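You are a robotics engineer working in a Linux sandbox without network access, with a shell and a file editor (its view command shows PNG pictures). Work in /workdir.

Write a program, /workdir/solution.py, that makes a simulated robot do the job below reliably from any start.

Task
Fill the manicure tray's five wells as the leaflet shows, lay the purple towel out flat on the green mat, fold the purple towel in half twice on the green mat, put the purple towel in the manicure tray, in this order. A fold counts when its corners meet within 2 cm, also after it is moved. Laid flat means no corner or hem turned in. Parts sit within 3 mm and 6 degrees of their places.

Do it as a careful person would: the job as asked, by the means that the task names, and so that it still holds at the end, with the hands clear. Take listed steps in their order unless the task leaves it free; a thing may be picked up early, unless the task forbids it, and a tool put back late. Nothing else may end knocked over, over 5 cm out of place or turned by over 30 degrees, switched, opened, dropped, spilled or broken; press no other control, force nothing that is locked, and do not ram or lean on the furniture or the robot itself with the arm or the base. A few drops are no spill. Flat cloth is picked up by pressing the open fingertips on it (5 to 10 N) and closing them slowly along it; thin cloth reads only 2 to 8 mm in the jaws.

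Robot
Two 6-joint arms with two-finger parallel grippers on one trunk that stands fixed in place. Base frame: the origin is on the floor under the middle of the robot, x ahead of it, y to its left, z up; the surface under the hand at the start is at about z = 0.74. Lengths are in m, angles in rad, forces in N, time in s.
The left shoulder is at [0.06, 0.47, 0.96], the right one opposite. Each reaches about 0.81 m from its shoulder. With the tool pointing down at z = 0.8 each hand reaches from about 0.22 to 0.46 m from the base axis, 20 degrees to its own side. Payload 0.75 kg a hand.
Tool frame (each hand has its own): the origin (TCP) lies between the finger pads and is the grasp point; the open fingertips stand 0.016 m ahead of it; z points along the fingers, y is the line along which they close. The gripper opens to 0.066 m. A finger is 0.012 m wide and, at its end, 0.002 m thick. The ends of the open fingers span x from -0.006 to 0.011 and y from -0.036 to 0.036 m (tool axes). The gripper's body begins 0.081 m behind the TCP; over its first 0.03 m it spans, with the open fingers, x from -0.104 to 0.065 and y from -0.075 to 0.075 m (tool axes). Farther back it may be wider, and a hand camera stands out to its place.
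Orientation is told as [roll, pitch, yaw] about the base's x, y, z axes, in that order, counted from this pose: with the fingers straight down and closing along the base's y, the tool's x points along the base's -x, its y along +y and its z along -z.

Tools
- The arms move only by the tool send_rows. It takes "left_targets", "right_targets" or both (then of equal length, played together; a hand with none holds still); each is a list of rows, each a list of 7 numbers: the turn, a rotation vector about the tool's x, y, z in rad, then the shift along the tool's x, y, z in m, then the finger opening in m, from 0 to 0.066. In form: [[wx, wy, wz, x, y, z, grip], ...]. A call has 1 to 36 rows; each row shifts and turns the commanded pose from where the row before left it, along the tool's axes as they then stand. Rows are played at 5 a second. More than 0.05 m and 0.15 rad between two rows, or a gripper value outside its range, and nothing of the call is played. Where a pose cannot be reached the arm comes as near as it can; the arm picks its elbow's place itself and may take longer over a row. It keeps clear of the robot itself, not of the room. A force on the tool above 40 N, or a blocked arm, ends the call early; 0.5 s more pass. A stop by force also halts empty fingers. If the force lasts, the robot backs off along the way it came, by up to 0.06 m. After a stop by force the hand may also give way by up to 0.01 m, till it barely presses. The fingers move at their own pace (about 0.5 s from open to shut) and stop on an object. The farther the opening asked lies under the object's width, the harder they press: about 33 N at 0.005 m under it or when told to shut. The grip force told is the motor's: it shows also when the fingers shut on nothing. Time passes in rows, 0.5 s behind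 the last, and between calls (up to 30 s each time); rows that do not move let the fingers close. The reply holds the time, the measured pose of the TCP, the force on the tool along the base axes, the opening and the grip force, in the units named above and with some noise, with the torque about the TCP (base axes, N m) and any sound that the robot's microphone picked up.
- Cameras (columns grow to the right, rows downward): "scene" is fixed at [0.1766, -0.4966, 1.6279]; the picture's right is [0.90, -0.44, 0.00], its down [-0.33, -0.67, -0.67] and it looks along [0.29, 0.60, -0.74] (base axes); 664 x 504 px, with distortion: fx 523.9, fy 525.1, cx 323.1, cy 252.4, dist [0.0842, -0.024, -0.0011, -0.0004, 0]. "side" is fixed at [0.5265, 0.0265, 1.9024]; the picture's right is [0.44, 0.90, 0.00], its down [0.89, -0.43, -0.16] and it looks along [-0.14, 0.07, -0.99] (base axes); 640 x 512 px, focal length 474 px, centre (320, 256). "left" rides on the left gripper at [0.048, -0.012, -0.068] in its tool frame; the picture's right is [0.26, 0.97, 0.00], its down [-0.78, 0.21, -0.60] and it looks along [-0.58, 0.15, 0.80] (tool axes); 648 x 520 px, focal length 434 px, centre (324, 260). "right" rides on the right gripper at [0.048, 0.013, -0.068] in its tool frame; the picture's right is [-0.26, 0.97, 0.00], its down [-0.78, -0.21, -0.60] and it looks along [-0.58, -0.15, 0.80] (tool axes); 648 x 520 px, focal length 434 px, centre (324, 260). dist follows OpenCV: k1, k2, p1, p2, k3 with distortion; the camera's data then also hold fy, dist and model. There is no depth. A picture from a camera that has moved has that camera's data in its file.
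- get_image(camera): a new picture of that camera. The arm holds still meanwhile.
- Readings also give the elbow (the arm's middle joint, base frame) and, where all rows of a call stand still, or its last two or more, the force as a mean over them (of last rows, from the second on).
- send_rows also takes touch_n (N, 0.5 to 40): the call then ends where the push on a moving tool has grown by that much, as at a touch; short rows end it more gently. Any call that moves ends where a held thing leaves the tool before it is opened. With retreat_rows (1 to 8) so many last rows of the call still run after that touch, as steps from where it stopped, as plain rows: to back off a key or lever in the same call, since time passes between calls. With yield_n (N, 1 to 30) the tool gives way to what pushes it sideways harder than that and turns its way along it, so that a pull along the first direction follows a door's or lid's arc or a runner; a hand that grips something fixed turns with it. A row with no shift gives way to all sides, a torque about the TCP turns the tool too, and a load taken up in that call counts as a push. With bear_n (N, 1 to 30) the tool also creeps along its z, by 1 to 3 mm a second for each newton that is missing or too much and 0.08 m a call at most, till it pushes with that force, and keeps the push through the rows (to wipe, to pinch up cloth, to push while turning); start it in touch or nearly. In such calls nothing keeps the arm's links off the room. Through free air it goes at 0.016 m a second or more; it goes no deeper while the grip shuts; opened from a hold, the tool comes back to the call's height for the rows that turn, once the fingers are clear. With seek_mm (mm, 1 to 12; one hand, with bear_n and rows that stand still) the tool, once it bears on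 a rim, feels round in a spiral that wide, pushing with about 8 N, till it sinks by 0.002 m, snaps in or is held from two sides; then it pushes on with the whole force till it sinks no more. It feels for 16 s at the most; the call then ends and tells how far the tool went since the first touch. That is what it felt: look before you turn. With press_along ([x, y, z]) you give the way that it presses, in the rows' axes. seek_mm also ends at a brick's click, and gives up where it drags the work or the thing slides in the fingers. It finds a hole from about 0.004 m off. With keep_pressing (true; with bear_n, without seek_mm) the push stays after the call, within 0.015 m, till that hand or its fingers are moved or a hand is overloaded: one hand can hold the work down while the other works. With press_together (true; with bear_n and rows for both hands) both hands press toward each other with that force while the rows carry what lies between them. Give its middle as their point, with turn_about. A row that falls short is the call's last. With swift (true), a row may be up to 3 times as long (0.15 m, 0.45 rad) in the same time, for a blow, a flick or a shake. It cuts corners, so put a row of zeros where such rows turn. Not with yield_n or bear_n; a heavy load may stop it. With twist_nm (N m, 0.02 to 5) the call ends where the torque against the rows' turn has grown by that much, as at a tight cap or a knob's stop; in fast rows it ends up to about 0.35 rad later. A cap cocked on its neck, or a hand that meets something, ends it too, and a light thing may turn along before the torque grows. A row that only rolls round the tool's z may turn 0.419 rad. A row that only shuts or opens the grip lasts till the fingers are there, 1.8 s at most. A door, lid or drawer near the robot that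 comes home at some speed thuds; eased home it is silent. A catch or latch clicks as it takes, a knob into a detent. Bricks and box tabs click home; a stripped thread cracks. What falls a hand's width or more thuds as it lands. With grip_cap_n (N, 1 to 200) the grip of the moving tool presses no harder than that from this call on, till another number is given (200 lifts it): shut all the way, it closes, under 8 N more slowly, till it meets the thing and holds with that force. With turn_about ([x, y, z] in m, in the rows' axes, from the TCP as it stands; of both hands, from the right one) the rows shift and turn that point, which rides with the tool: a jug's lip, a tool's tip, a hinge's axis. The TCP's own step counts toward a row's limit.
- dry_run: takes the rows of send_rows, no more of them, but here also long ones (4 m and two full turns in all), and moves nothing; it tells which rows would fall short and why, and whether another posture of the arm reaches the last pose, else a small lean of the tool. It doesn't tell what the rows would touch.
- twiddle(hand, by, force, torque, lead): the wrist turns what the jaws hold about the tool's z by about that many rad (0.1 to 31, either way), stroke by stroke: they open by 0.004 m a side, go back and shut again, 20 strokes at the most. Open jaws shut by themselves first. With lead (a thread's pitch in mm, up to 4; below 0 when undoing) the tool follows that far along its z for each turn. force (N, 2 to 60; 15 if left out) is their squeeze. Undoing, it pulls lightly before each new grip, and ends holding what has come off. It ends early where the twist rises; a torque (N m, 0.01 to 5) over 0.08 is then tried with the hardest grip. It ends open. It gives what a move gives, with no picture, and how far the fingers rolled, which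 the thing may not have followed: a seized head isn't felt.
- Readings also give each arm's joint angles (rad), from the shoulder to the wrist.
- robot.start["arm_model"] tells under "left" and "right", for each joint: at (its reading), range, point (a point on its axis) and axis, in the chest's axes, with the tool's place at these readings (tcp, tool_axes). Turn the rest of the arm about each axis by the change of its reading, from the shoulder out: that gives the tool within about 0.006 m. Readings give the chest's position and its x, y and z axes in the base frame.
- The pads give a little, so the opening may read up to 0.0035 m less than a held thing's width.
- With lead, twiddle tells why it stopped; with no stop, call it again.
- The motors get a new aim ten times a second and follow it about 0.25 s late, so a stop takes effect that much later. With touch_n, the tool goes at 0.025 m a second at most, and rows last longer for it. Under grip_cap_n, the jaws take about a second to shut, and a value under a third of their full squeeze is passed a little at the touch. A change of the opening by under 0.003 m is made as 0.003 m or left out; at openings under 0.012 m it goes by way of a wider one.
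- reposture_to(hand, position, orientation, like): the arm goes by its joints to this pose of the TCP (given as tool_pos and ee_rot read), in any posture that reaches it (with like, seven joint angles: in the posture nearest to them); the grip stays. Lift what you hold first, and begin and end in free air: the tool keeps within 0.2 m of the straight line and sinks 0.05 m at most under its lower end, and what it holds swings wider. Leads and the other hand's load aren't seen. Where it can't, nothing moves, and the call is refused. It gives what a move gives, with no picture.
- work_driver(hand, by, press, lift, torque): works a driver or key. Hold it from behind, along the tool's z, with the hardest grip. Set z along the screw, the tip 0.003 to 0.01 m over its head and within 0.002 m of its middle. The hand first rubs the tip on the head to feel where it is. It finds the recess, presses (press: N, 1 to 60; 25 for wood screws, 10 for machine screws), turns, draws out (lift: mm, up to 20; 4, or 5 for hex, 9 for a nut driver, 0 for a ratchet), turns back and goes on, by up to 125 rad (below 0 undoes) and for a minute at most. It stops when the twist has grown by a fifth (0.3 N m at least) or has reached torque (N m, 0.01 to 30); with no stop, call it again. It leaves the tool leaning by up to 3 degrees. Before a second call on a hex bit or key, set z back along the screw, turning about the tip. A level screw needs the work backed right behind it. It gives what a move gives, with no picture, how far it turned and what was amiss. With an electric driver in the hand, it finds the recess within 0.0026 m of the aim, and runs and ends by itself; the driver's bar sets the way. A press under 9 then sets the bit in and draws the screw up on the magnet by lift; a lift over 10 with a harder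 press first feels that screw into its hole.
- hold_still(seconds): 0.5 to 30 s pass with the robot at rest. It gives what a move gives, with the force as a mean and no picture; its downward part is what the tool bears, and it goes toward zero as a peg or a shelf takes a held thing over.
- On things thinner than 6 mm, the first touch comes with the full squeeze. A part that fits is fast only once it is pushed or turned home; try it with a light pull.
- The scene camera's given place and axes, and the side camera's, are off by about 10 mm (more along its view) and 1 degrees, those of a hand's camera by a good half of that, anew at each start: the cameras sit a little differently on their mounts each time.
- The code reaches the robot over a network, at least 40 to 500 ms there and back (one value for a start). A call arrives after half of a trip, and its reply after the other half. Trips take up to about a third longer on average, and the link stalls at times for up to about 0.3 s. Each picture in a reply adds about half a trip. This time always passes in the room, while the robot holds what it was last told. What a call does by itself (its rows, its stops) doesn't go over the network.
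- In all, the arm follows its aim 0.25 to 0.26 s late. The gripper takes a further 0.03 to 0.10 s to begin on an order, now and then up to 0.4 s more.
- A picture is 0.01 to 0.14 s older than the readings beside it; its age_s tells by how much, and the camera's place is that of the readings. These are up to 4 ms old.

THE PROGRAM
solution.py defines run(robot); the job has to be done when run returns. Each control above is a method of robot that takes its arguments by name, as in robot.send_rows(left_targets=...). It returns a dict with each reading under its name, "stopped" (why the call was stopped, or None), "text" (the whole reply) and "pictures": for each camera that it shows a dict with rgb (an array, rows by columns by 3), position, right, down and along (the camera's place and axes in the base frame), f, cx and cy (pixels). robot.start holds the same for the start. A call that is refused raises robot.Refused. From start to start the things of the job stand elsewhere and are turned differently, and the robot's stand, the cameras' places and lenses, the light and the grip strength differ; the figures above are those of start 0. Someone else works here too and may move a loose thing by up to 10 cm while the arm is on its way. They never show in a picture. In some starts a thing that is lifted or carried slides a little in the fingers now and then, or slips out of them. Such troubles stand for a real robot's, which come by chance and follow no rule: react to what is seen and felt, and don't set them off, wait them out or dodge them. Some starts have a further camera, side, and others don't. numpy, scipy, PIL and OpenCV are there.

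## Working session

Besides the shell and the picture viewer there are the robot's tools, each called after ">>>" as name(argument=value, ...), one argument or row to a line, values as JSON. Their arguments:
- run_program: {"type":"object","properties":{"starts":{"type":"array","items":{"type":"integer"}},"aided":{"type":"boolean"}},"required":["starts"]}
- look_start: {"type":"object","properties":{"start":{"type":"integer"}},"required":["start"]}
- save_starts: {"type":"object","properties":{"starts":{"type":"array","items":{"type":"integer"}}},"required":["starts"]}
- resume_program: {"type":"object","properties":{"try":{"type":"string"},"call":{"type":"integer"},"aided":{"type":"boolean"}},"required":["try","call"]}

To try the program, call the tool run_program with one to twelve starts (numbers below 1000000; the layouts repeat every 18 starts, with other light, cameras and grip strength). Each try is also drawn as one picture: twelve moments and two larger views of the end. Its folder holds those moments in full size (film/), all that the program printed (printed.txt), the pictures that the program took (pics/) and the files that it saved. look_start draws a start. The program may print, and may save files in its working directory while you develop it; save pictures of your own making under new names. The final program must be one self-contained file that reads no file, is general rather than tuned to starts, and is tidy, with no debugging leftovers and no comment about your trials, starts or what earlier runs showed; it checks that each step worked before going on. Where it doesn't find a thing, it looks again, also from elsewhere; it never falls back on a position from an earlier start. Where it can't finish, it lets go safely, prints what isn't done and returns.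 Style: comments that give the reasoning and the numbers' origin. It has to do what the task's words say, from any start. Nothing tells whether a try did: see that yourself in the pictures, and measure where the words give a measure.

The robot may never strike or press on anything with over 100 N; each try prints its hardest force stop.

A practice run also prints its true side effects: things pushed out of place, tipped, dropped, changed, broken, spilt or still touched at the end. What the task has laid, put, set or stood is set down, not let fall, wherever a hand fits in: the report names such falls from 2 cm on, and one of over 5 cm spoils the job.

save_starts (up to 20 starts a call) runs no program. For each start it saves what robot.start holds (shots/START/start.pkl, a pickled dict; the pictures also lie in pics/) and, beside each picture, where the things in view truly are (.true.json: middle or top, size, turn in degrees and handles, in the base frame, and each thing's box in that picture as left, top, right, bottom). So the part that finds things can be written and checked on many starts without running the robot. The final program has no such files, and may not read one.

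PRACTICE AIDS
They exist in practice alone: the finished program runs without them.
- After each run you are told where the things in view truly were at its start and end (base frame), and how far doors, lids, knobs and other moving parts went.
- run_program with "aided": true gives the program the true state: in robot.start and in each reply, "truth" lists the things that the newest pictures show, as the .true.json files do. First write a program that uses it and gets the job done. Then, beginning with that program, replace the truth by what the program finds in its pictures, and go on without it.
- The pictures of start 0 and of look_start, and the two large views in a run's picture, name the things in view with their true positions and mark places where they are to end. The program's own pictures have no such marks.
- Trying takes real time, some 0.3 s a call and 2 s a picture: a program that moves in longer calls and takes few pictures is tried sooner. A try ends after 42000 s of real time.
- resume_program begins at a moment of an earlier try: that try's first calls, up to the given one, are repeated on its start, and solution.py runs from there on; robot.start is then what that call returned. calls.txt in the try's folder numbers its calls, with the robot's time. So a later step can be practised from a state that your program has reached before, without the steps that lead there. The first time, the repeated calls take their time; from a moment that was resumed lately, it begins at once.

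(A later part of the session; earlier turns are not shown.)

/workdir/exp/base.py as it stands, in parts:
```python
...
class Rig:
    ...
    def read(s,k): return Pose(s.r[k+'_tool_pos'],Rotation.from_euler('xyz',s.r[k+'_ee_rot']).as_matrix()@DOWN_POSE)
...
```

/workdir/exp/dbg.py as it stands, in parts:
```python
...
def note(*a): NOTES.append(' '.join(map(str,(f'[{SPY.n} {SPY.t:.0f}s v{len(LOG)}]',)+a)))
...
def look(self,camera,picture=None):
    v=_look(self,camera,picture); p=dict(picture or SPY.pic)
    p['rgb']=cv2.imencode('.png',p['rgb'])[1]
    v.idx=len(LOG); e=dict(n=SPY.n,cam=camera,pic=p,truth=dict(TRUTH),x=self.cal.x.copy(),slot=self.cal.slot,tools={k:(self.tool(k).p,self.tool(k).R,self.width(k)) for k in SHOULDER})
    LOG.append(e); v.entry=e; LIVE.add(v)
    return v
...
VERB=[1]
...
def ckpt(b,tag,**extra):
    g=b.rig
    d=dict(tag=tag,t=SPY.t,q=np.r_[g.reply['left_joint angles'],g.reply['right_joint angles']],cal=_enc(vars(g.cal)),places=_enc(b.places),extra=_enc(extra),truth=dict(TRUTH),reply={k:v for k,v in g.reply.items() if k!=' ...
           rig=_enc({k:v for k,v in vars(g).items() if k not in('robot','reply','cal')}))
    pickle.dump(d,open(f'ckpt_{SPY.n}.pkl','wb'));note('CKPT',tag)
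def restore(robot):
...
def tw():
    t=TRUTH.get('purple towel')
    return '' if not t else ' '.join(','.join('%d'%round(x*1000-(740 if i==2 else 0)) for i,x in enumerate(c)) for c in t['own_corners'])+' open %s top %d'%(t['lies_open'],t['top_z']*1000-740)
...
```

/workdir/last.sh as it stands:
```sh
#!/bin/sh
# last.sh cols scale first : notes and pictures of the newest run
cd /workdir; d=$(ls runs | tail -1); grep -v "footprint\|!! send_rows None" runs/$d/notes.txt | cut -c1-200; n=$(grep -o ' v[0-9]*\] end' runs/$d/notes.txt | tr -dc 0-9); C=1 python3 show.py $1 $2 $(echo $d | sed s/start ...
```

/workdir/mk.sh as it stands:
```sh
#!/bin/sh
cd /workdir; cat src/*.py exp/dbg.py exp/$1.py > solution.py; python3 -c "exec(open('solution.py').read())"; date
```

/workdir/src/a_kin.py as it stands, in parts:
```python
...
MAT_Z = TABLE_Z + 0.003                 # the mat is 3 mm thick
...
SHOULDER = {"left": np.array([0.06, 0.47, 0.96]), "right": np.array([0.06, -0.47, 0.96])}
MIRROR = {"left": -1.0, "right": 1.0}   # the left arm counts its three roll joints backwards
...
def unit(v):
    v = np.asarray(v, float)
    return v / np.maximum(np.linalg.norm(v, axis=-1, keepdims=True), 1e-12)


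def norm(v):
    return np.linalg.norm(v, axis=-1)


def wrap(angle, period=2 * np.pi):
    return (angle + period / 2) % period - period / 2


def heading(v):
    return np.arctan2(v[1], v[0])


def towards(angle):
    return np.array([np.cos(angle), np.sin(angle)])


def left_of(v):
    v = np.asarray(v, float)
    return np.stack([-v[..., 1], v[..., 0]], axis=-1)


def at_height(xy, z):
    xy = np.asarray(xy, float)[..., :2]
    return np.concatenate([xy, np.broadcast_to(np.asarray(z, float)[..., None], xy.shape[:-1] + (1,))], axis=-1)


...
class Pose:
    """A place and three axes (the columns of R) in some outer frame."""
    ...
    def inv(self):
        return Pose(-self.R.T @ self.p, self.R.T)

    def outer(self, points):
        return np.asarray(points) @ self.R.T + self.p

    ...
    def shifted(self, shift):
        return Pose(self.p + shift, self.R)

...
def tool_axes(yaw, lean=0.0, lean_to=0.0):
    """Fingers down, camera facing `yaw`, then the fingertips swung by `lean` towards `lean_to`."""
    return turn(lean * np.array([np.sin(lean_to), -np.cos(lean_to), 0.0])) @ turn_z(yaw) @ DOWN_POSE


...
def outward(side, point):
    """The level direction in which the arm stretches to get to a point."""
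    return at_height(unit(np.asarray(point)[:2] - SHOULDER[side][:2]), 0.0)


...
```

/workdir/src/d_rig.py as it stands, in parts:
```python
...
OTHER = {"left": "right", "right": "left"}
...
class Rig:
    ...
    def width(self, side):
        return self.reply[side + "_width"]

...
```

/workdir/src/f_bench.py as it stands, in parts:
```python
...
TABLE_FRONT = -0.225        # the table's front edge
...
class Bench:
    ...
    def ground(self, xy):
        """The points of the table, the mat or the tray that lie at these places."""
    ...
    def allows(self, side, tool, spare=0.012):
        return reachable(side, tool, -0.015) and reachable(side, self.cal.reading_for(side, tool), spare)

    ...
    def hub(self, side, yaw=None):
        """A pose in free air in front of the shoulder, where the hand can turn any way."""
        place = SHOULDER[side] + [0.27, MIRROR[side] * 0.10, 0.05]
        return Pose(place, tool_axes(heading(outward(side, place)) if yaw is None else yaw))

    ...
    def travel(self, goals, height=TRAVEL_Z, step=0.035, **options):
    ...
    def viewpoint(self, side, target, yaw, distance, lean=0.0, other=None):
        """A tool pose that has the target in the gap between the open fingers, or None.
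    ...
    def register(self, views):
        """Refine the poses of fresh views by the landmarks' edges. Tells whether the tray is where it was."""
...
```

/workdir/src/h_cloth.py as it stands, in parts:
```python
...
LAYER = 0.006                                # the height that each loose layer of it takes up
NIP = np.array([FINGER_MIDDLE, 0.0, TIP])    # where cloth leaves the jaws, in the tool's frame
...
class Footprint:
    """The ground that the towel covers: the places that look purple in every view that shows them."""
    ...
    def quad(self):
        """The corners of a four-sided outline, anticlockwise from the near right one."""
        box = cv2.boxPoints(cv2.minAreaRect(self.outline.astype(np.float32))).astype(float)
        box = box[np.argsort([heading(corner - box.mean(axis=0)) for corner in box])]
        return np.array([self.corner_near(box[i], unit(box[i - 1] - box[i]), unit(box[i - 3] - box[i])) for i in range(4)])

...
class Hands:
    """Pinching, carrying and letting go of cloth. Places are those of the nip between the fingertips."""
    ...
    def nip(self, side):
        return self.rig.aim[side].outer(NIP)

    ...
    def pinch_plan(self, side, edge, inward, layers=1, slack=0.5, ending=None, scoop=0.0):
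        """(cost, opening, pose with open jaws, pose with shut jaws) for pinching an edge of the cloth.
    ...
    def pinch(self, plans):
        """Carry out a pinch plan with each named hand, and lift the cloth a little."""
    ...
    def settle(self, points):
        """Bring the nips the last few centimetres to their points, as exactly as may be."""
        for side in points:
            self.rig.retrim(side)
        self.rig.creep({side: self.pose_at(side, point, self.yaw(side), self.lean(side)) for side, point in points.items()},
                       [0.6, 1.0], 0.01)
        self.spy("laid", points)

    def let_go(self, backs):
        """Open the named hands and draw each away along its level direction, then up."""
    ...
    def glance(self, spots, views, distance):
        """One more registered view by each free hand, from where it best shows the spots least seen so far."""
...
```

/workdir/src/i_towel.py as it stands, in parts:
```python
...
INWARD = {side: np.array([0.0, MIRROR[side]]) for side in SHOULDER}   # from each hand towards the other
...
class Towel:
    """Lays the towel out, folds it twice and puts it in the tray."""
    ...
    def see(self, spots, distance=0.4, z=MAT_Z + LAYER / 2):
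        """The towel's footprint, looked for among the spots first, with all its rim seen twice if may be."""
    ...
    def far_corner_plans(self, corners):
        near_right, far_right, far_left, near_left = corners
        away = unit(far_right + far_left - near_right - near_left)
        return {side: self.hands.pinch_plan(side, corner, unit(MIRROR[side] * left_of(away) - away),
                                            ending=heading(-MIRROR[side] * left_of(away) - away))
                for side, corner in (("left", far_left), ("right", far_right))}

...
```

View /workdir/start0/pics/000_scene.png

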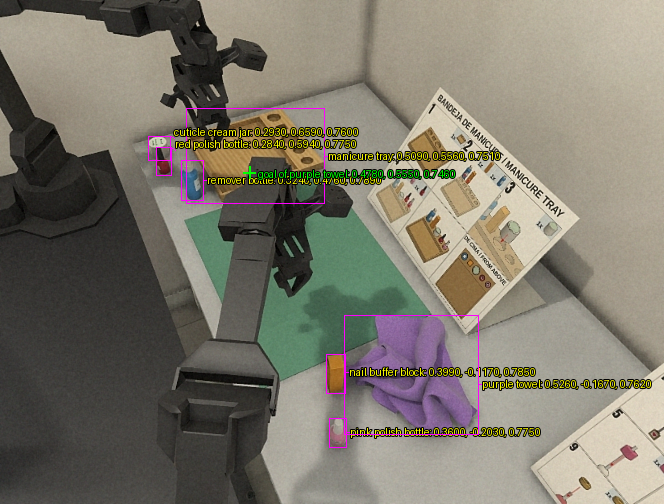

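```bash
cd /workdir && for d in 022 024; do grep -v "footprint\|!! send_rows None" runs/${d}_start5/notes.txt | cut -c1-190; done; for s in 20 21 25 31; do grep -A14 "CKPT fold_lengthwise" runs/015_start$s/notes.txt | grep " up \| laid \|inspect" | cut -c1-260; done; cat src/a_kin.py | sed -n 60,167p
```

```text
[0 0s v0] restored f2 629.7 629.9 0.0020000000000000018
[2 0s v2] variant 0
[7 646s v2]    down l w44.4 nip[464 239   6] miss[-2  2 -8] 
[8 649s v2]    shut l w9.8 nip[469 222   7] miss[ -6  -3 -11] 
[9 651s v2]    up l w8.1 nip[457 222  30] miss[ 6 -3 17] 
[12 654s v4]    hung l w8.2 nip[431 262 255] 458,274,265 505,68,12 500,62,6 449,270,254 open 0.28 top 276
[15 660s v6]    near l w8.3 nip[453 106  56] 480,111,70 505,67,12 500,62,6 471,112,60 open 0.27 top 71
[18 663s v7]    laid l w8.2 nip[473  89  26] miss[ 2 -1  1] 497,97,42 504,68,16 500,62,6 490,96,31 open 0.26 top 42
[19 664s v7]    open l w26.3 nip[473  88  24] miss[1 0 3] 
[24 672s v9] RESULT fold2 spread 25 [  3 -10  25] [0 0 8] [-5 -5  6] [ 2 15 27] turn 3
[24 672s v9] quad [366.9  38.4] [500.   48.4] [496.1 261.8] [350. 243.]
[24 672s v9] CKPT f3
[29 682s v9]    down l w59.1 nip[474  76  11] miss[  0   0 -12] 
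[30 686s v9]    shut l w11.9 nip[474  91  12] miss[ -1  15 -19] 
[31 688s v9]    up l w10.1 nip[466 111  25] miss[ 6 -4 23] 
[34 692s v11]    hung l w10.0 nip[353 218 231] 394,222,264 385,209,247 373,212,226 389,230,253 open 0.1 top 272
[38 700s v12]    laid l w10.0 nip[480 100  23] miss[-1  0 -2] 518,96,60 511,86,40 501,93,19 515,104,50 open 0.22 top 64
[39 702s v12]    open l w28.0 nip[480  99  23] miss[-1  0 -2] 
[44 709s v14] RESULT stow end spread 21 [  1 -13  20] [ 0  4 10] [-7  2  6] [ 6  7 25] turn 15
[44 709s v14] quad [379.6  45.6] [531.9  73.6] [493.1 229.3] [330.9 226. ]
[44 709s v14] end real 255 cpu 4 MB 181
[0 0s v0] restored lay1 577.8 578.4 0.0
[8 592s v6] quad [340.  -83.8] [633.9 -79.3] [642.3 299.3] [359.5 311.6]
[12 603s v6]    down l w38.5 nip[498 286   8] miss[ -4   1 -12] r w39.9 nip[484 -60   6] miss[ -3  -3 -13] 
[13 604s v6]    shut l w3.8 nip[498 285   7] miss[ -4   2 -12] r w3.9 nip[484 -57   6] miss[ -4  -6 -14] 
[14 606s v6]    up l w3.7 nip[486 288  30] miss[ 7 -1 17] r w3.8 nip[470 -67  22] miss[ 9  4 26] 
[16 611s v7]    hung l w3.7 nip[254 308 178] r w3.8 nip[253 -43 168] 275,329,31 276,-60,33 244,-65,52 258,327,57 open 0.12 top 188
[19 617s v9]    laid l w3.6 nip[478 307  18] r w3.8 nip[480 -42  17] 342,328,9 352,-66,10 369,-70,18 365,324,13 open 0.51 top 26
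[19 617s v9] lean [-28.7 -17.1] [-14.9  29.8]
[20 620s v9]    open l w21.6 nip[477 307  18] miss[6 1 5] r w21.8 nip[480 -42  16] miss[4 2 7] 
[28 634s v13] quad [344.8 -67.5] [492.9 -64.6] [485.3 325.2] [339.7 324.2] 341,327,9 349,-66,10 366,-70,18 365,323,13 open 0.52 top 32
[28 634s v13] CKPT f2
[33 647s v13]    down l w44.7 nip[354 301   5] miss[-1  2 -5] 
[34 650s v13]    shut l w7.8 nip[376 298   7] miss[-1  4 -9] 
[35 652s v13]    up l w6.6 nip[367 305  35] miss[ 8 -2 12] 
[38 655s v15]    hung l w5.5 nip[376 246 198] 402,252,206 327,-11,10 344,-15,17 383,243,216 open 0.34 top 216
[41 661s v17]    near l w5.0 nip[371  27  55] 397,27,56 327,-11,10 344,-15,17 379,18,68 open 0.26 top 68
[44 663s v18]    laid l w4.9 nip[356  11  27] miss[-1 -3  0] 381,10,28 324,-19,10 341,-22,19 364,2,41 open 0.26 top 68
[45 664s v18]    open l w22.9 nip[354  10  27] miss[ 0 -1  0] 
[51 678s v20] RESULT fold2 spread 38 [15  3 40] [-23   2  10] [-8 -4 16] [15  0 20] turn 7
[51 678s v20] quad [327.2 -21.6] [466.4 -12.3] [447.1 180.1] [300.  163.4]
[51 678s v20] CKPT f3
[56 694s v20]    down l w60.2 nip[341   7   7] miss[-2  2 -7] 
[57 698s v20]    shut l w13.1 nip[362  -2  10] miss[  8  14 -16] 
[58 700s v20]    up l w9.9 nip[365  17  24] miss[ 4 -4 23] 
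[61 704s v22]    hung l w9.8 nip[407 175 223] 418,150,242 395,161,222 405,146,238 414,150,227 open 0.12 top 258
[65 711s v23]    laid l w9.8 nip[369   4  22] miss[-2 -1 -1] 372,-21,45 357,-10,17 364,-27,34 375,-23,29 open 0.23 top 61
[66 712s v23]    open l w27.9 nip[368   3  21] miss[-1  0  0] 
[71 722s v25] RESULT stow long spread 24 [ 0  4 28] [-12  -2   8] [ 2 -6 11] [11  4 19] turn 23
[71 722s v25] quad [364.  -49.8] [471.4  42.9] [416.4 198. ] [276.3 132.3]
[71 722s v25] end real 363 cpu 10 MB 202
[367 757s v136]    up l w2.4 nip[655 241  27] miss[ 7  0 20] r w2.8 nip[ 668 -113   27] miss[ 5  1 20] 413,-152,6 400,245,9 657,237,30 671,-113,39 open 0.96 top 39
[372 766s v138]    laid l w2.4 nip[401 234  19] miss[0 1 0] r w2.8 nip[ 411 -137   24] miss[ 0 -3 -5] 402,-154,6 400,244,9 400,230,21 399,-135,27 open 0.5 top 32
[390 802s v148] inspect {'right': array([ 372.6, -149.8]), 'left': array([385.9, 244.4])} 402,-153,6 402,244,9 384,237,13 370,-147,6 open 0.52 top 24
[398 820s v149]    up l w7.2 nip[454 216  37] miss[ 5 -3 10] 401,-147,6 415,245,29 391,240,40 370,-142,6 open 0.49 top 63
[434 724s v149]    up l w2.8 nip[675 226  31] miss[ 2 -1 16] r w2.4 nip[ 668 -128   30] miss[ 3  3 17] 420,255,6 420,-140,12 678,-117,37 681,232,36 open 0.96 top 37
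[439 732s v151]    laid l w2.8 nip[418 236  20] miss[-1  2 -1] r w2.4 nip[ 410 -134   24] miss[-2 -4 -5] 420,250,6 403,-144,15 407,-123,23 419,238,22 open 0.47 top 36
[458 766s v161] inspect {'right': array([ 371.1, -155.1]), 'left': array([405.1, 241.3])} 420,248,6 402,-147,6 378,-146,6 403,236,9 open 0.51 top 21
[466 780s v162]    up l w7.3 nip[473 207  38] miss[ 3 -5  9] 426,244,36 402,-146,6 379,-145,6 403,233,48 open 0.49 top 63
[362 645s v134]    up l w3.1 nip[581 216  27] miss[ 5 -1 20] r w2.5 nip[ 577 -138   28] miss[ 6  1 20] 581,-140,32 587,212,35 328,241,10 325,-155,6 open 0.96 top 39
[367 652s v136]    laid l w3.1 nip[323 226  19] miss[1 1 0] r w2.5 nip[ 326 -146   21] miss[-1 -2 -2] 328,-147,23 323,223,26 325,242,10 320,-154,6 open 0.49 top 29
[385 677s v146] inspect {'right': array([ 309.5, -152.8]), 'left': array([302.5, 242. ])} 310,-154,14 308,235,16 325,242,7 323,-155,6 open 0.51 top 21
[393 691s v147]    up l w9.0 nip[376 211  37] miss[ 2 -3 10] 309,-152,14 310,226,41 332,229,42 322,-152,6 open 0.48 top 61
[400 780s v143]    up l w3.5 nip[578 232  30] miss[ 7 -4 18] r w2.5 nip[ 587 -128   29] miss[ 4  2 19] 333,-151,9 320,246,10 579,237,32 588,-121,49 open 0.96 top 49
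[405 789s v145]    laid l w3.5 nip[327 228  20] miss[-1  2 -1] r w2.4 nip[ 327 -143   20] miss[ 0 -2 -1] 322,-152,8 318,245,8 323,232,21 325,-138,35 open 0.47 top 35
[423 817s v155] inspect {'right': array([ 295.5, -158.2]), 'left': array([306. , 232.4])} 321,-154,9 321,241,9 304,235,17 294,-150,6 open 0.51 top 23
[431 833s v156]    up l w6.8 nip[376 204  41] miss[ 3 -3  6] 322,-147,9 334,243,35 306,231,57 294,-144,6 open 0.48 top 67
def at_height(xy, z):
    xy = np.asarray(xy, float)[..., :2]
    return np.concatenate([xy, np.broadcast_to(np.asarray(z, float)[..., None], xy.shape[:-1] + (1,))], axis=-1)


def turn(rotvec):
    return cv2.Rodrigues(np.asarray(rotvec, float))[0]


def turn_of(matrix):
    return Rotation.from_matrix(matrix).as_rotvec()


def turn_z(angle):
    return turn(UP * angle)


class Pose:
    """A place and three axes (the columns of R) in some outer frame."""

    def __init__(self, p, R):
        self.p, self.R = np.array(p, float), np.array(R, float)

    def __matmul__(self, other):
        return Pose(self.p + self.R @ other.p, self.R @ other.R)

    def inv(self):
        return Pose(-self.R.T @ self.p, self.R.T)

    def outer(self, points):
        return np.asarray(points) @ self.R.T + self.p

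    def inner(self, points):
        return (np.asarray(points) - self.p) @ self.R

    def shifted(self, shift):
        return Pose(self.p + shift, self.R)

    def nudged(self, twist):
        """Turned by twist[:3] about its own origin and shifted by twist[3:], both in outer axes."""
        return Pose(self.p + twist[3:], turn(twist[:3]) @ self.R)

    def twist_to(self, other):
        return np.r_[turn_of(other.R @ self.R.T), other.p - self.p]

    def ahead(self, distance):
        return self.shifted(self.R[:, 2] * distance)

    def blend(self, other, share):
        return Pose(self.p + share * (other.p - self.p), self.R @ turn(share * turn_of(self.R.T @ other.R)))


def tool_axes(yaw, lean=0.0, lean_to=0.0):
    """Fingers down, camera facing `yaw`, then the fingertips swung by `lean` towards `lean_to`."""
    return turn(lean * np.array([np.sin(lean_to), -np.cos(lean_to), 0.0])) @ turn_z(yaw) @ DOWN_POSE


def joint_frames(side, q):
    """A point on each joint's axis, the axes, and the tool's pose, for six joint angles."""
    m = MIRROR[side]
    chain = (((0, 0, 0), (0, 0, m)), ((0, 0, 0), (0, 1, 0)), (UPPER_ARM, (0, 1, 0)),
             ((0, 0, FOREARM), (0, 0, m)), ((0, 0, 0), (0, 1, 0)), ((0, 0, 0), (0, 0, m)))
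    p, R, points, axes = SHOULDER[side], np.eye(3), [], []
    for (link, axis), angle in zip(chain, q):
        p = p + R @ link
        points.append(p)
        axes.append(R @ axis)
        R = R @ turn(np.multiply(axis, angle))
    return np.array(points), np.array(axes), Pose(p + R[:, 2] * HAND, R)


def joints_for(side, pose):
    """Elbow-up joint angles for a tool pose; beyond the arm's length, those of the straight arm."""
    w = pose.p - HAND * pose.R[:, 2] - SHOULDER[side]
    upper, crank = norm(UPPER_ARM), np.arctan2(UPPER_ARM[0], UPPER_ARM[2])
    cos_bend = np.clip((w @ w - upper ** 2 - FOREARM ** 2) / (2 * upper * FOREARM), -1, 1)
    bend, swing = np.arccos(cos_bend), heading(w)
    lift = (np.arctan2(norm(w[:2]), w[2]) - crank
            - np.arctan2(FOREARM * np.sin(bend), upper + FOREARM * cos_bend))
    R = (turn_z(swing) @ turn([0, lift + bend + crank, 0])).T @ pose.R
    m = MIRROR[side]
    return np.array([m * swing, lift, bend + crank, m * np.arctan2(R[1, 2], R[0, 2]),
                     np.arccos(np.clip(R[2, 2], -1, 1)), m * np.arctan2(R[2, 1], -R[2, 0])])


def outward(side, point):
    """The level direction in which the arm stretches to get to a point."""
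    return at_height(unit(np.asarray(point)[:2] - SHOULDER[side][:2]), 0.0)


def reachable(side, pose, spare=0.012, reserve=0.0):
    """Whether the arm gets there with `spare` metres of stretch left for corrections."""
    q = joints_for(side, pose.shifted(outward(side, pose.p) * spare))
    return bool(np.all(q > JOINT_LOW - reserve) and np.all(q < JOINT_HIGH + reserve))


def within_reach(side, pose):
    """The pose itself, or else one that is drawn in and turned towards an easy lean as little as need be."""
    if reachable(side, pose, 0.0, RESERVE):
        return pose
    way = outward(side, pose.p)
    swing = np.cross(pose.R[:, 2], unit(0.7 * way - UP))
    for amount in np.linspace(0.1, 3.0, 60) ** 2:
        for back, share in ((0.05, 0.0), (0.0, 1.0), (0.035, 0.7)):
            nearer = pose.nudged(np.r_[swing * min(share * amount, 1.2), -way * back * amount])
            if reachable(side, nearer, 0.0, RESERVE):
                return nearer
    return joint_frames(side, np.clip(joints_for(side, pose), JOINT_LOW, JOINT_HIGH))[2]
```

```bash
cd /workdir && cat > exp/r2.py <<'EOF'
def snap(t, tag, cams=('scene',)):
    for c in cams: t.rig.look(c)
    note('  ', tag, *['%s w%.1f nip%s' % (k[0], t.rig.width(k) * 1000, (t.rig.tool(k).outer(NIP) * 1000 - [0, 0, 740]).round().astype(int)) for k in t.hands.holding], tw())
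def rel(tag, q=None):
    C=np.array(TRUTH['purple towel']['own_corners'])*1000
    a=np.array([0,1.]) if q is None else unit(q[2]+q[3]-q[0]-q[1])
    D=(C[:,:2]-C[:,:2].mean(0))@np.array([-left_of(a),a]).T
    note('RESULT',tag,'spread %.0f'%cdist(D,D).max(),*[np.r_[d,c[2]-740].round().astype(int) for d,c in zip(D,C)],'turn %.0f'%(np.degrees(heading(a))-90))
def truthc(t):
    W=t.bench.mat@Pose(at_height(TRUTH['green matT']['top'],.74),np.eye(3)).inv()
    return W.outer(np.array(TRUTH['purple towel']['own_corners']))
def look_packet(t, c, tag):
    v = t.hands.glance(np.array(c) + [[-.08, -.11], [.08, -.11], [.08, .11], [-.08, .11]], [], 0.3)
    q = Footprint(v, MAT_Z + 0.02).quad()
    rel(tag, q); note('quad',*(q*1000))
    return q
def ridge_plan(self, side, point, across, opening, least=0.0):
    bearing = heading(outward(side, point))
    yaw = bearing + wrap(heading(across) + np.pi / 2 - bearing, np.pi)
    for lean in np.arange(least, 0.8, 0.06) * np.sign(towards(yaw) @ outward(side, point)[:2]):
        R = tool_axes(yaw, lean, yaw)
        tool = Pose(self.bench.ground(point) - R @ NIP, R)
        if self.bench.allows(side, tool, 0.008):
            return (lean ** 2, opening, tool, tool.shifted(at_height(1e-6 * across, 0)))
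    return (np.inf, None, None, None)
Hands.ridge_plan = ridge_plan
def fold1(t, corners, delta=0.002, opening=0.04):
    hands = t.hands
    nr, fr, fl, nl = corners
    away = unit(fr + fl - nr - nl)
    pts = {'left': (nl + fl) / 2, 'right': (nr + fr) / 2}
    pts = {k: p + 0.018 * MIRROR[k] * left_of(away) + delta * away for k, p in pts.items()}
    hands.pinch({k: hands.ridge_plan(k, p, away, opening, 0.3) for k, p in pts.items()})
    span = norm(pts['left'] - pts['right']) - 0.003
    l0 = {k: hands.lean(k) for k in pts}
    mat = t.bench.mat.p; y = mat[1] + 0.015; x1 = mat[0] - 0.025; x0 = max(0.23, mat[0] + TABLE_FRONT - 0.03)
    def carry(stops, lean, **o):
        hands.carry({k: [at_height([x, y] - INWARD[k] * span / 2, MAT_Z + z) for x, z in stops] for k in pts}, {k: 0.0 for k in pts},
                    {k: l0[k] + [lean, 0] for k in pts}, **o)
    carry([(pts['left'][0], 0.16), (x0, 0.18)], 0.0, step=0.02, rest=2)
    carry([(x0, 0.125), (x1 - 0.13, 0.1), (x1 - 0.06, 0.06), (x1, 0.02)], -0.5, step=0.012)
    hands.let_go({k: np.array([1.0, 0]) for k in pts})
    return t.see(np.array([x1 - 0.07, y]) + [[-.07, -.2], [.07, -.2], [.07, .2], [-.07, .2]], 0.36, MAT_Z + LAYER).quad()
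def fold2(t, corners, short=0.024, aside=0.03, lean=0.9, low=0.05, zend=0.024):
    hands, side = t.hands, "left"
    nr, fr, fl, nl = corners
    along = unit(nl + fl - nr - fr); away = -left_of(along)
    hands.pinch({side: hands.pinch_plan(side, nr + aside * away, along, 2, slack=0.1)})
    note('lean', hands.lean(side) * 57)
    end = nl + aside * away - short * along; start = hands.nip(side)[:2]; L = norm(end - start)
    def carry(stops, lean, **o):
        hands.carry({side: [at_height(end + dx * away - y * along, MAT_Z + z) for dx, y, z in stops]}, {side: heading(along)}, {side: -lean * along}, **o)
    carry([(0.005, L - 0.03, 0.09), (0.015, L - 0.1, 0.145), (0.02, L / 2, 0.16)], 0.1, step=0.015)
    snap(t, 'top', ('scene', 'left'))
    carry([(0.015, 0.11, 0.13), (0.005, low + 0.02, 0.075), (0, low, zend + 0.012)], lean, step=0.012)
    note('lean', hands.lean(side) * 57)
    snap(t, 'near', ('left',))
    hands.settle({side: at_height(end, MAT_Z + zend)})
    hands.let_go({side: along})
    return look_packet(t, end + 0.05 * away - 0.08 * along, 'fold2')
EOF
cat > exp/e10.py <<'EOF'
exec(open('/workdir/exp/r2.py').read())
SPYPICS=['laid']
def variant():
    n=int(open('/workdir/variant').read());open('/workdir/variant','w').write(str(n+1));note('variant',n);return n
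@spied
def run(robot):
    VERB.clear()
    b,tag,ex=restore(robot);t=Towel(b)
    q=ex['q'] if 'q' in ex and tag!='lay1' else t.see(np.array(TRUTH['purple towel']['own_corners'])[:,:2],.45).quad();note('quad',*(q*1000))
    exec(open('/workdir/exp/go.py').read(),{**globals(),**locals()})
EOF
cat > exp/go.py <<'EOF'
q=fold1(t,q);note('quad',*(q*1000),tw());ckpt(b,'f2',q=q)
q=fold2(t,q);ckpt(b,'f3',q=q)
EOF
./mk.sh e10
```

```text
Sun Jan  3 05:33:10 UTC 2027
```

>>> resume_program(
  try="013_start5",
  call=370,
  aided=true,
)

```text
start 5: the program ran to its end; ended at 667 s after 46 calls; force stops 0; side effects: none; picture: runs/025_start5/film.png
truly, at the start (base frame, m): manicure tray middle [0.559, 0.52, 0.751], turned -3.0 degrees; red polish bottle middle [0.359, 0.629, 0.775], turned 39.0 degrees; remover bottle middle [0.343, 0.471, 0.789], turned -26.0 degrees; cuticle cream jar middle [0.32, 0.401, 0.76], turned 110.0 degrees; pink polish bottle middle [0.371, -0.231, 0.775], turned -52.0 degrees; nail buffer block middle [0.407, -0.166, 0.785], turned -103.0 degrees; purple towel middle [0.572, -0.206, 0.761], its own corners [[0.533, -0.09, 0.76], [0.516, -0.24, 0.743], [0.626, -0.323, 0.743], [0.591, -0.155, 0.783]], 26% lying open; green mat top [0.511, 0.12, 0.743], turned 90.0 degrees; manicure tray top [0.528, 0.521, 0.746], turned 87.0 degrees
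truly, at the end (base frame, m): manicure tray middle [0.557, 0.519, 0.751], turned -2.0 degrees; red polish bottle middle [0.658, 0.458, 0.783], turned -94.0 degrees; remover bottle middle [0.665, 0.614, 0.797], turned -93.0 degrees; cuticle cream jar middle [0.661, 0.512, 0.768], turned -13.0 degrees; pink polish bottle middle [0.656, 0.411, 0.783], turned -93.0 degrees; nail buffer block middle [0.663, 0.565, 0.793], turned -90.0 degrees; purple towel middle [0.404, 0.249, 0.755], its own corners [[0.352, 0.364, 0.749], [0.35, 0.322, 0.768], [0.353, 0.354, 0.76], [0.348, 0.359, 0.753]], 27% lying open; green mat top [0.511, 0.12, 0.743], turned 90.0 degrees; manicure tray top [0.526, 0.521, 0.746], turned 88.0 degrees
[46 667s v16] end real 222 cpu 8 MB 201
```

```bash
cd /workdir && ./last.sh 3 0.6 10
```

```text
[0 0s v0] restored lay1 577.8 578.4 0.0
[8 589s v6] quad [340. -83.] [633.5 -80.1] [642.2 299.6] [359.5 311.6]
[12 598s v6]    down l w39.0 nip[507 286   7] miss[ -4   2 -12] r w38.9 nip[494 -58   6] miss[ -4  -5 -13] 
[13 600s v6]    shut l w4.0 nip[510 285   7] miss[ -7   2 -12] r w3.9 nip[493 -57   6] miss[ -4  -6 -14] 
[14 602s v6]    up l w3.9 nip[494 290  29] miss[ 8 -3 19] r w3.8 nip[480 -69  21] miss[ 8  5 26] 
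[17 615s v6]    open l w21.8 nip[477 307  17] miss[6 1 6] r w21.7 nip[481 -42  16] miss[2 2 7] 
[25 628s v10] quad [352. -66.] [494.4 -58.6] [489.5 326.9] [348.1 326.2] 352,329,9 357,-64,10 353,-69,18 347,324,13 open 0.5 top 37
[25 628s v10] CKPT f2
[30 640s v10]    down l w46.3 nip[380 -55   7] miss[ -1   2 -13] 
[31 644s v10]    shut l w6.9 nip[385 -42   9] miss[ -3  11 -17] 
[32 645s v10]    up l w6.8 nip[377 -25  21] miss[ 4 -5 26] 
[32 645s v10] lean [24.5  5. ]
[35 649s v12]    top l w6.1 nip[399 137 144] 341,315,9 386,129,151 375,129,170 338,309,13 open 0.29 top 173
[36 653s v12] lean [  0.3 -30.8]
[37 653s v13]    near l w4.9 nip[378 251  37] 341,315,9 365,247,46 352,257,64 338,309,13 open 0.26 top 64
[40 656s v14]    laid l w4.9 nip[378 301  27] miss[0 1 0] 352,364,9 364,297,37 351,307,54 348,359,13 open 0.27 top 54
[41 657s v14]    open l w22.9 nip[378 302  27] miss[0 0 0] 
[46 667s v16] RESULT fold2 spread 42 [-1 14  9] [  4 -27  28] [ 1  5 20] [-4  9 13] turn -10
[46 667s v16] quad [313.2 158.7] [456.6 141.2] [489.8 348.9] [351.2 340.8]
[46 667s v16] CKPT f3
[46 667s v16] end real 222 cpu 8 MB 201
```

View /workdir/v/m.png

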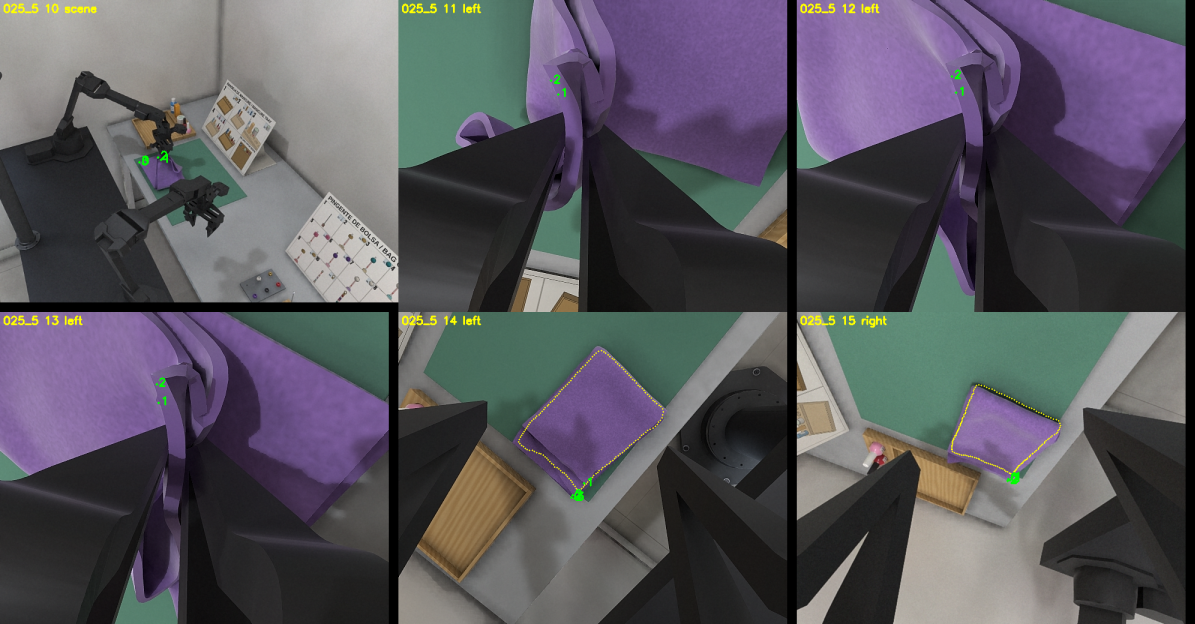

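```bash
cd /workdir && cat >> exp/r2.py <<'EOF'
def lowpair(t):
    C = truthc(t); return C[np.argsort(C[:, 2])[:2], :2]
def fold2(t, corners, short=0.026, aside=0.028, lean=0.5, zend=0.024, deeper=0.006):
    hands, side = t.hands, "left"
    nr, fr, fl, nl = corners
    along = unit(nl + fl - nr - fr); away = -left_of(along)
    C = truthc(t)[:, :2]; B = C[np.argsort(C[:, 1])[:2]]
    edge = B.mean(0) + along * ((B - B.mean(0)) @ along).min()
    G = Hands.pinch_plan.__globals__; G['BITE'] += deeper + np.ptp(B @ along) / 2
    hands.pinch({side: hands.pinch_plan(side, edge + aside * away, along, 2, slack=0.1)}); G['BITE'] = 0.03
    end = nl + aside * away - short * along; start = hands.nip(side)[:2]; L = norm(end - start)
    def carry(stops, lean, **o):
        hands.carry({side: [at_height(end + dx * away - y * along, MAT_Z + z) for dx, y, z in stops]}, {side: heading(along)}, {side: -lean * along}, **o)
    carry([(0.005, L - 0.03, 0.09), (0.02, L - 0.1, 0.16), (0.03, L / 2, 0.19), (0.03, 0.15, 0.175)], 0.1, step=0.015)
    snap(t, 'top', ('left',))
    end = lowpair(t).mean(0) + aside * away - short * along
    carry([(0.025, 0.06, 0.125), (0.015, 0.015, 0.065)], lean, step=0.012)
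    hands.settle({side: at_height(end, MAT_Z + zend)})
    hands.let_go({side: along})
    return look_packet(t, end + 0.05 * away - 0.08 * along, 'fold2')
def fold1c(self, corners, shift=0.013, short=0.03):
    hands = self.hands
    near_right, far_right, far_left, near_left = corners
    away = unit(far_right + far_left - near_right - near_left)
    inward = {side: unit(away + MIRROR[side] * left_of(away)) for side in SHOULDER}
    ends = {side: at_height(corner + short * away + (shift + 0.012 * MIRROR[side]) * left_of(away), MAT_Z + 0.016)
            for side, corner in (("left", near_left), ("right", near_right))}
    hands.pinch(self.far_corner_plans(corners))
    arch = ((0.2, 0.08), (0.45, 0.115), (0.7, 0.095), (0.88, 0.06))
    hands.carry({side: [at_height(hands.nip(side) + share * (end - hands.nip(side)), MAT_Z + z) for share, z in arch]
                 for side, end in ends.items()}, {side: heading(-inward[side]) for side in ends},
                {side: 0.6 * inward[side] for side in ends}, step=0.015)
    hands.settle(ends)
    hands.let_go({side: -inward[side] for side in ends})
    return self.see([near_right, (near_right + far_right) / 2, (near_left + far_left) / 2, near_left], 0.36, MAT_Z + LAYER).quad()
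def front_look(t, point, side='left', d=0.2):
    tool = t.bench.viewpoint(side, at_height(point, MAT_Z + 0.01), -2.6, d, 0.0) or t.bench.viewpoint(side, at_height(point + [.04, 0], MAT_Z + 0.01), -2.6, d, 0.0)
    t.bench.travel({side: tool, OTHER[side]: t.bench.hub(OTHER[side])}, rest=1)
    t.rig.look(side)
def restow(t, q, bite=0.05):
    hands, side = t.hands, "left"
    C = truthc(t)[:, :2]; i = np.argmin(norm(q - C.mean(0)))
    d = unit(q[i - 2] - C.mean(0)); p = C.mean(0) + d * ((C - C.mean(0)) @ d).min()
    G = Hands.pinch_plan.__globals__; G['BITE'] = bite - 0.015
    hands.pinch({side: hands.pinch_plan(side, p + 0.004 * d, d, 4, slack=0.1)}); G['BITE'] = 0.03
    n = hands.nip(side)[:2]; L = norm(q[i - 2] - n)
    def carry(stops, lean=0.0, **o):
        hands.carry({side: [at_height(n + s * L * d, MAT_Z + z * L) for s, z in stops]}, {side: heading(d)}, {side: lean * d}, **o)
    carry([(0.25, 0.6), (0.6, 1.0), (0.9, 1.35)], step=0.018, rest=3)
    snap(t, 'hung', ('scene', 'left'))
    carry([(0.9, 1.1), (0.65, 0.9), (0.35, 0.62), (0.08, 0.32)], 0.5, step=0.012)
    hands.settle({side: at_height(n - 0.02 * d, MAT_Z + 0.018)})
    hands.let_go({side: -0.6 * d})
    return look_packet(t, q.mean(0), 'stow')
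EOF
cat > exp/go.py <<'EOF'
n=variant()
q=fold1(t,q,-0.004) if n==0 else fold1c(t,q)
note('RESULT fold1',tw());ckpt(b,'f2',q=q)
q=fold2(t,q);ckpt(b,'f3',q=q)
front_look(t,(q[0]+q[3])/2)
q=restow(t,q)
EOF
echo 0 > variant
cat > res.sh <<'EOF'
#!/bin/sh
# res.sh n : result lines of the n newest runs
cd /workdir; for d in $(ls runs | tail -$1); do echo $d; grep "RESULT\|Error\|Setback\|##$2" runs/$d/notes.txt | cut -c1-190; done
EOF
chmod +x res.sh
```

```text
(no output)
```

>>> resume_program(
  try="013_start5",
  call=370,
  aided=true,
)

```text
start 5: the program ran to its end; ended at 699 s after 55 calls; force stops 1, the hardest at 48 N; side effects: man towel is still touched; picture: runs/026_start5/film.png
truly, at the start (base frame, m): manicure tray middle [0.559, 0.52, 0.751], turned -3.0 degrees; red polish bottle middle [0.359, 0.629, 0.775], turned 39.0 degrees; remover bottle middle [0.343, 0.471, 0.789], turned -26.0 degrees; cuticle cream jar middle [0.32, 0.401, 0.76], turned 110.0 degrees; pink polish bottle middle [0.371, -0.231, 0.775], turned -52.0 degrees; nail buffer block middle [0.407, -0.166, 0.785], turned -103.0 degrees; purple towel middle [0.572, -0.206, 0.761], its own corners [[0.533, -0.09, 0.76], [0.516, -0.24, 0.743], [0.626, -0.323, 0.743], [0.591, -0.155, 0.783]], 26% lying open; green mat top [0.511, 0.12, 0.743], turned 90.0 degrees; manicure tray top [0.528, 0.521, 0.746], turned 87.0 degrees
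truly, at the end (base frame, m): manicure tray middle [0.557, 0.519, 0.751], turned -2.0 degrees; red polish bottle middle [0.658, 0.458, 0.783], turned -94.0 degrees; remover bottle middle [0.665, 0.614, 0.797], turned -93.0 degrees; cuticle cream jar middle [0.661, 0.512, 0.768], turned -13.0 degrees; pink polish bottle middle [0.656, 0.411, 0.783], turned -93.0 degrees; nail buffer block middle [0.663, 0.565, 0.793], turned -90.0 degrees; purple towel middle [0.402, 0.224, 0.755], its own corners [[0.335, 0.313, 0.747], [0.337, 0.304, 0.775], [0.335, 0.33, 0.759], [0.333, 0.309, 0.754]], 26% lying open; green mat top [0.511, 0.12, 0.743], turned 90.0 degrees; manicure tray top [0.526, 0.521, 0.746], turned 88.0 degrees; purple round bead middle [0.456, -0.54, 0.753], turned -90.0 degrees; white round bead middle [0.506, -0.49, 0.753], turned -90.0 degrees; black round bead middle [0.506, -0.54, 0.753], turned -90.0 degrees; gold flat bead middle [0.556, -0.49, 0.75], turned -90.0 degrees; red round bead middle [0.556, -0.54, 0.753], turned -90.0 degrees; charm pin middle [0.526, -0.64, 0.813], turned -90.0 degrees
un_path>.Setback: the move was stopped: stopped in row 3 (left hand): the force on the tool passed its limit at 48 N (the readings are from after the stop); the commanded pose is now the measured one

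[55 699s v17] end real 254 cpu 9 MB 214
```

>>> resume_program(
  try="013_start5",
  call=370,
  aided=true,
)

```text
start 5: the program ran to its end; ended at 715 s after 69 calls; force stops 0; side effects: none; picture: runs/027_start5/film.png
truly, at the start (base frame, m): manicure tray middle [0.559, 0.52, 0.751], turned -3.0 degrees; red polish bottle middle [0.359, 0.629, 0.775], turned 39.0 degrees; remover bottle middle [0.343, 0.471, 0.789], turned -26.0 degrees; cuticle cream jar middle [0.32, 0.401, 0.76], turned 110.0 degrees; pink polish bottle middle [0.371, -0.231, 0.775], turned -52.0 degrees; nail buffer block middle [0.407, -0.166, 0.785], turned -103.0 degrees; purple towel middle [0.572, -0.206, 0.761], its own corners [[0.533, -0.09, 0.76], [0.516, -0.24, 0.743], [0.626, -0.323, 0.743], [0.591, -0.155, 0.783]], 26% lying open; green mat top [0.511, 0.12, 0.743], turned 90.0 degrees; manicure tray top [0.528, 0.521, 0.746], turned 87.0 degrees
truly, at the end (base frame, m): manicure tray middle [0.557, 0.519, 0.751], turned -2.0 degrees; red polish bottle middle [0.658, 0.458, 0.783], turned -94.0 degrees; remover bottle middle [0.665, 0.614, 0.797], turned -93.0 degrees; cuticle cream jar middle [0.661, 0.512, 0.768], turned -13.0 degrees; pink polish bottle middle [0.656, 0.411, 0.783], turned -93.0 degrees; nail buffer block middle [0.663, 0.565, 0.793], turned -90.0 degrees; purple towel middle [0.434, 0.213, 0.757], its own corners [[0.378, 0.298, 0.752], [0.386, 0.321, 0.753], [0.357, 0.313, 0.754], [0.356, 0.292, 0.748]], 27% lying open; green mat top [0.511, 0.12, 0.743], turned 90.0 degrees; manicure tray top [0.526, 0.521, 0.746], turned 88.0 degrees
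[69 715s v22] end real 337 cpu 9 MB 204
```

```bash
cd /workdir && ./res.sh 2 "\| top l\| laid\| hung"
```

```text
026_start5
[28 642s v12] RESULT fold1 349,328,9 349,-66,10 348,-69,18 345,324,13 open 0.49 top 18
[37 663s v13]    top l w6.3 nip[403 151 167] 338,309,8 389,140,176 390,151,192 335,305,13 open 0.27 top 200
[41 669s v14]    laid l w6.1 nip[363 280  28] miss[ 0  1 -1] 338,310,9 348,273,40 347,290,51 335,307,13 open 0.25 top 60
[47 679s v16] RESULT fold2 spread 23 [ 2 -3  6] [-1 -7 32] [ 1 17 15] [-1 -7 12] turn -0
    raise Setback(f"the move was stopped: {self.reply['stopped']}")
<run_path>.Setback: the move was stopped: stopped in row 3 (left hand): the force on the tool passed its limit at 48 N (the readings are from after the stop); the commanded pose is now the m
027_start5
[19 614s v8]    laid l w2.2 nip[391 313  19] miss[ 0 -1  0] r w3.0 nip[369 -61  18] miss[1 2 1] 396,316,18 369,-58,20 340,-83,12 361,311,6 open 0.54 top 33
[28 627s v12] RESULT fold1 390,315,12 357,-73,23 340,-84,11 363,311,6 open 0.55 top 23
[37 651s v13]    top l w6.7 nip[406 132 172] 382,301,12 416,132,198 396,123,175 356,299,6 open 0.29 top 202
[41 657s v14]    laid l w6.7 nip[394 271  29] miss[-1  1 -2] 382,303,15 404,282,53 385,265,33 356,301,6 open 0.26 top 57
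[47 668s v16] RESULT fold2 spread 45 [ 8 -6 12] [18 15 25] [-8  2 36] [-18 -11   6] turn -7
[59 697s v19]    hung l w8.8 nip[482 125 247] 486,131,250 497,148,267 481,131,271 464,124,254 open 0.1 top 274
[63 705s v20]    laid l w8.7 nip[387 284  23] miss[ 0  0 -2] 389,290,25 399,310,34 382,293,46 365,286,26 open 0.26 top 52
[69 715s v22] RESULT stow spread 42 [ 8 -9 12] [18 14 13] [-12   8  14] [-14 -13   8] turn 4
```

```bash
cd /workdir && grep -n "" runs/026_start5/calls.txt | sed -n '396,401p' | cut -c1-100; cat >> exp/r2.py <<'EOF'
def tug(t, corners, aside=0.028, pull=0.015, lean=0.75):
    hands, side = t.hands, "left"
    nr, fr, fl, nl = corners
    along = unit(nl + fl - nr - fr); away = -left_of(along)
    edge = nl + aside * away
    G = Hands.pinch_plan.__globals__; G['BITE'] += 0.005
    hands.pinch({side: hands.pinch_plan(side, edge, -along, 2, slack=0.1)}); G['BITE'] = 0.03
    snap(t, 'tug up', ('left',))
    hands.carry({side: [at_height(edge - 0.025 * along, MAT_Z + 0.03), at_height(edge + (pull - 0.02) * along, MAT_Z + 0.02)]}, {side: heading(-along)}, {side: -lean * along}, step=0.008)
    note('lean', hands.lean(side) * 57)
    snap(t, 'tugged', ('left',))
    hands.let_go({side: along})
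    q = t.see(corners, 0.36, MAT_Z + LAYER).quad()
    note('RESULT tug', tw())
    return q
EOF
cat > exp/go.py <<'EOF'
n=variant()
q=tug(t,q)
q=fold2(t,q);ckpt(b,'f3',q=q)
EOF
echo 0 > variant; C=1 python3 show.py 3 0.6 026_5 14 16 027_5 16 17 20 21
```

```text
396:396 641.6 s send_rows
397:397 641.6 s get_image
398:398 641.8 s get_image
399:399 646.5 s send_rows
400:400 650.1 s send_rows
401:401 651.1 s send_rows
```

View /workdir/v/m.png

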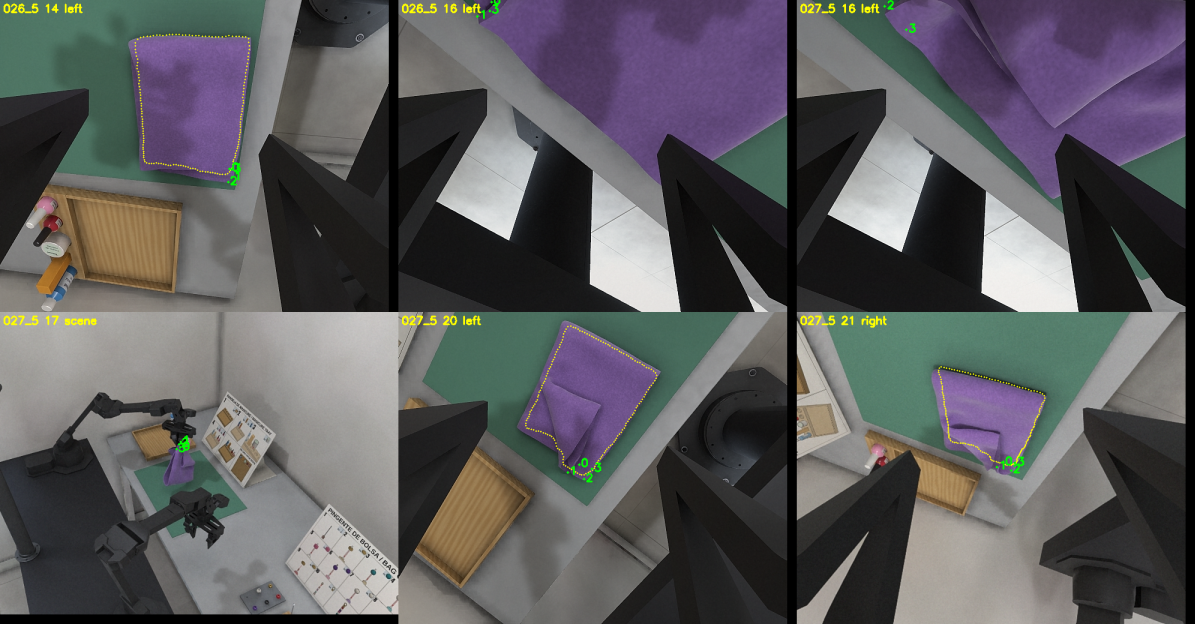

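>>> resume_program(
  try="026_start5",
  call=398,
  aided=true,
)

```text
start 5: the program ran to its end; ended at 720 s after 41 calls; force stops 0; side effects: none; picture: runs/028_start5/film.png
truly, at the start (base frame, m): manicure tray middle [0.559, 0.52, 0.751], turned -3.0 degrees; red polish bottle middle [0.359, 0.629, 0.775], turned 39.0 degrees; remover bottle middle [0.343, 0.471, 0.789], turned -26.0 degrees; cuticle cream jar middle [0.32, 0.401, 0.76], turned 110.0 degrees; pink polish bottle middle [0.371, -0.231, 0.775], turned -52.0 degrees; nail buffer block middle [0.407, -0.166, 0.785], turned -103.0 degrees; purple towel middle [0.572, -0.206, 0.761], its own corners [[0.533, -0.09, 0.76], [0.516, -0.24, 0.743], [0.626, -0.323, 0.743], [0.591, -0.155, 0.783]], 26% lying open; green mat top [0.511, 0.12, 0.743], turned 90.0 degrees; manicure tray top [0.528, 0.521, 0.746], turned 87.0 degrees
truly, at the end (base frame, m): manicure tray middle [0.557, 0.519, 0.751], turned -2.0 degrees; red polish bottle middle [0.658, 0.458, 0.783], turned -94.0 degrees; remover bottle middle [0.665, 0.614, 0.797], turned -93.0 degrees; cuticle cream jar middle [0.661, 0.512, 0.768], turned -13.0 degrees; pink polish bottle middle [0.656, 0.411, 0.783], turned -93.0 degrees; nail buffer block middle [0.663, 0.565, 0.793], turned -90.0 degrees; purple towel middle [0.407, 0.256, 0.755], its own corners [[0.336, 0.346, 0.746], [0.339, 0.347, 0.767], [0.343, 0.367, 0.753], [0.335, 0.346, 0.752]], 27% lying open; green mat top [0.511, 0.12, 0.743], turned 90.0 degrees; manicure tray top [0.526, 0.521, 0.746], turned 88.0 degrees
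[41 719s v12] end real 291 cpu 4 MB 199
```

```bash
cd /workdir && ./res.sh 1 "\| top l\| laid\|tug\|restored\|lean"
```

```text
028_start5
[0 0s v0] restored f2 641.6 641.8 0.0
[10 659s v3]    tug up l w4.5 nip[365 291  35] 340,305,55 346,-62,10 345,-64,18 341,291,66 open 0.49 top 66
[11 662s v3] lean [ -0.  -42.7]
[12 662s v4]    tugged l w4.5 nip[371 321  20] 344,343,29 332,-35,10 331,-37,18 346,339,45 open 0.49 top 45
[22 681s v8] RESULT tug 341,353,6 332,-35,10 331,-37,18 341,357,12 open 0.5 top 18
[31 703s v9]    top l w6.1 nip[393 183 164] 337,346,6 376,172,170 373,181,184 336,346,12 open 0.28 top 192
[35 710s v10]    laid l w6.0 nip[363 318  28] miss[-1  1 -1] 336,346,6 346,310,38 342,324,49 335,347,12 open 0.25 top 66
[41 719s v12] RESULT fold2 spread 22 [-2 -6  6] [ 1 -4 27] [ 4 16 13] [-3 -6 12] turn -2
```

```bash
cd /workdir && cat >> exp/r2.py <<'EOF'
def close_look(t, side, point, yaw, d=0.2, z=0.008):
    tool = next(filter(None, (t.bench.viewpoint(side, at_height(point, MAT_Z + z), yaw, d + e) for e in (0, .03, .06, .1))))
    t.bench.travel({side: tool}, MAT_Z + 0.12, rest=1)
    v = t.rig.look(side); t.bench.register([v]); return v
def tug(t, corners, aside=0.024, layers=1, k=0.0, lean=0.6, bite=0.0):
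    hands, side = t.hands, "left"
    nr, fr, fl, nl = corners
    along = unit(nl + fl - nr - fr); away = -left_of(along)
    edge = nl + aside * away
    G = Hands.pinch_plan.__globals__; G['BITE'] += bite
    c, o, w, s = hands.pinch_plan(side, edge, -along, layers, slack=0.1); G['BITE'] = 0.03
    hands.pinch({side: (c, o, w, s.shifted(at_height(k * o * along, 0)))})
    snap(t, 'tug up', ('left',))
    close_look(t, 'right', nr + .03 * away, -1.0)
    for pull in (-0.02, -0.012, -0.004):
        hands.carry({side: [at_height(edge + pull * along, MAT_Z + 0.018)]}, {side: heading(-along)}, {side: -lean * along}, step=0.008)
        snap(t, 'tugged', ('right', 'left'))
    hands.let_go({side: along})
    q = t.see(corners, 0.36, MAT_Z + LAYER).quad()
    note('RESULT tug', tw())
    return q
EOF
cat > exp/go.py <<'EOF'
n=variant()
q=tug(t,q,**[dict(),dict(layers=2,k=.6,bite=.005)][n])
q=fold2(t,q);ckpt(b,'f3',q=q)
EOF
echo 0 > variant
```

```text
(no output)
```

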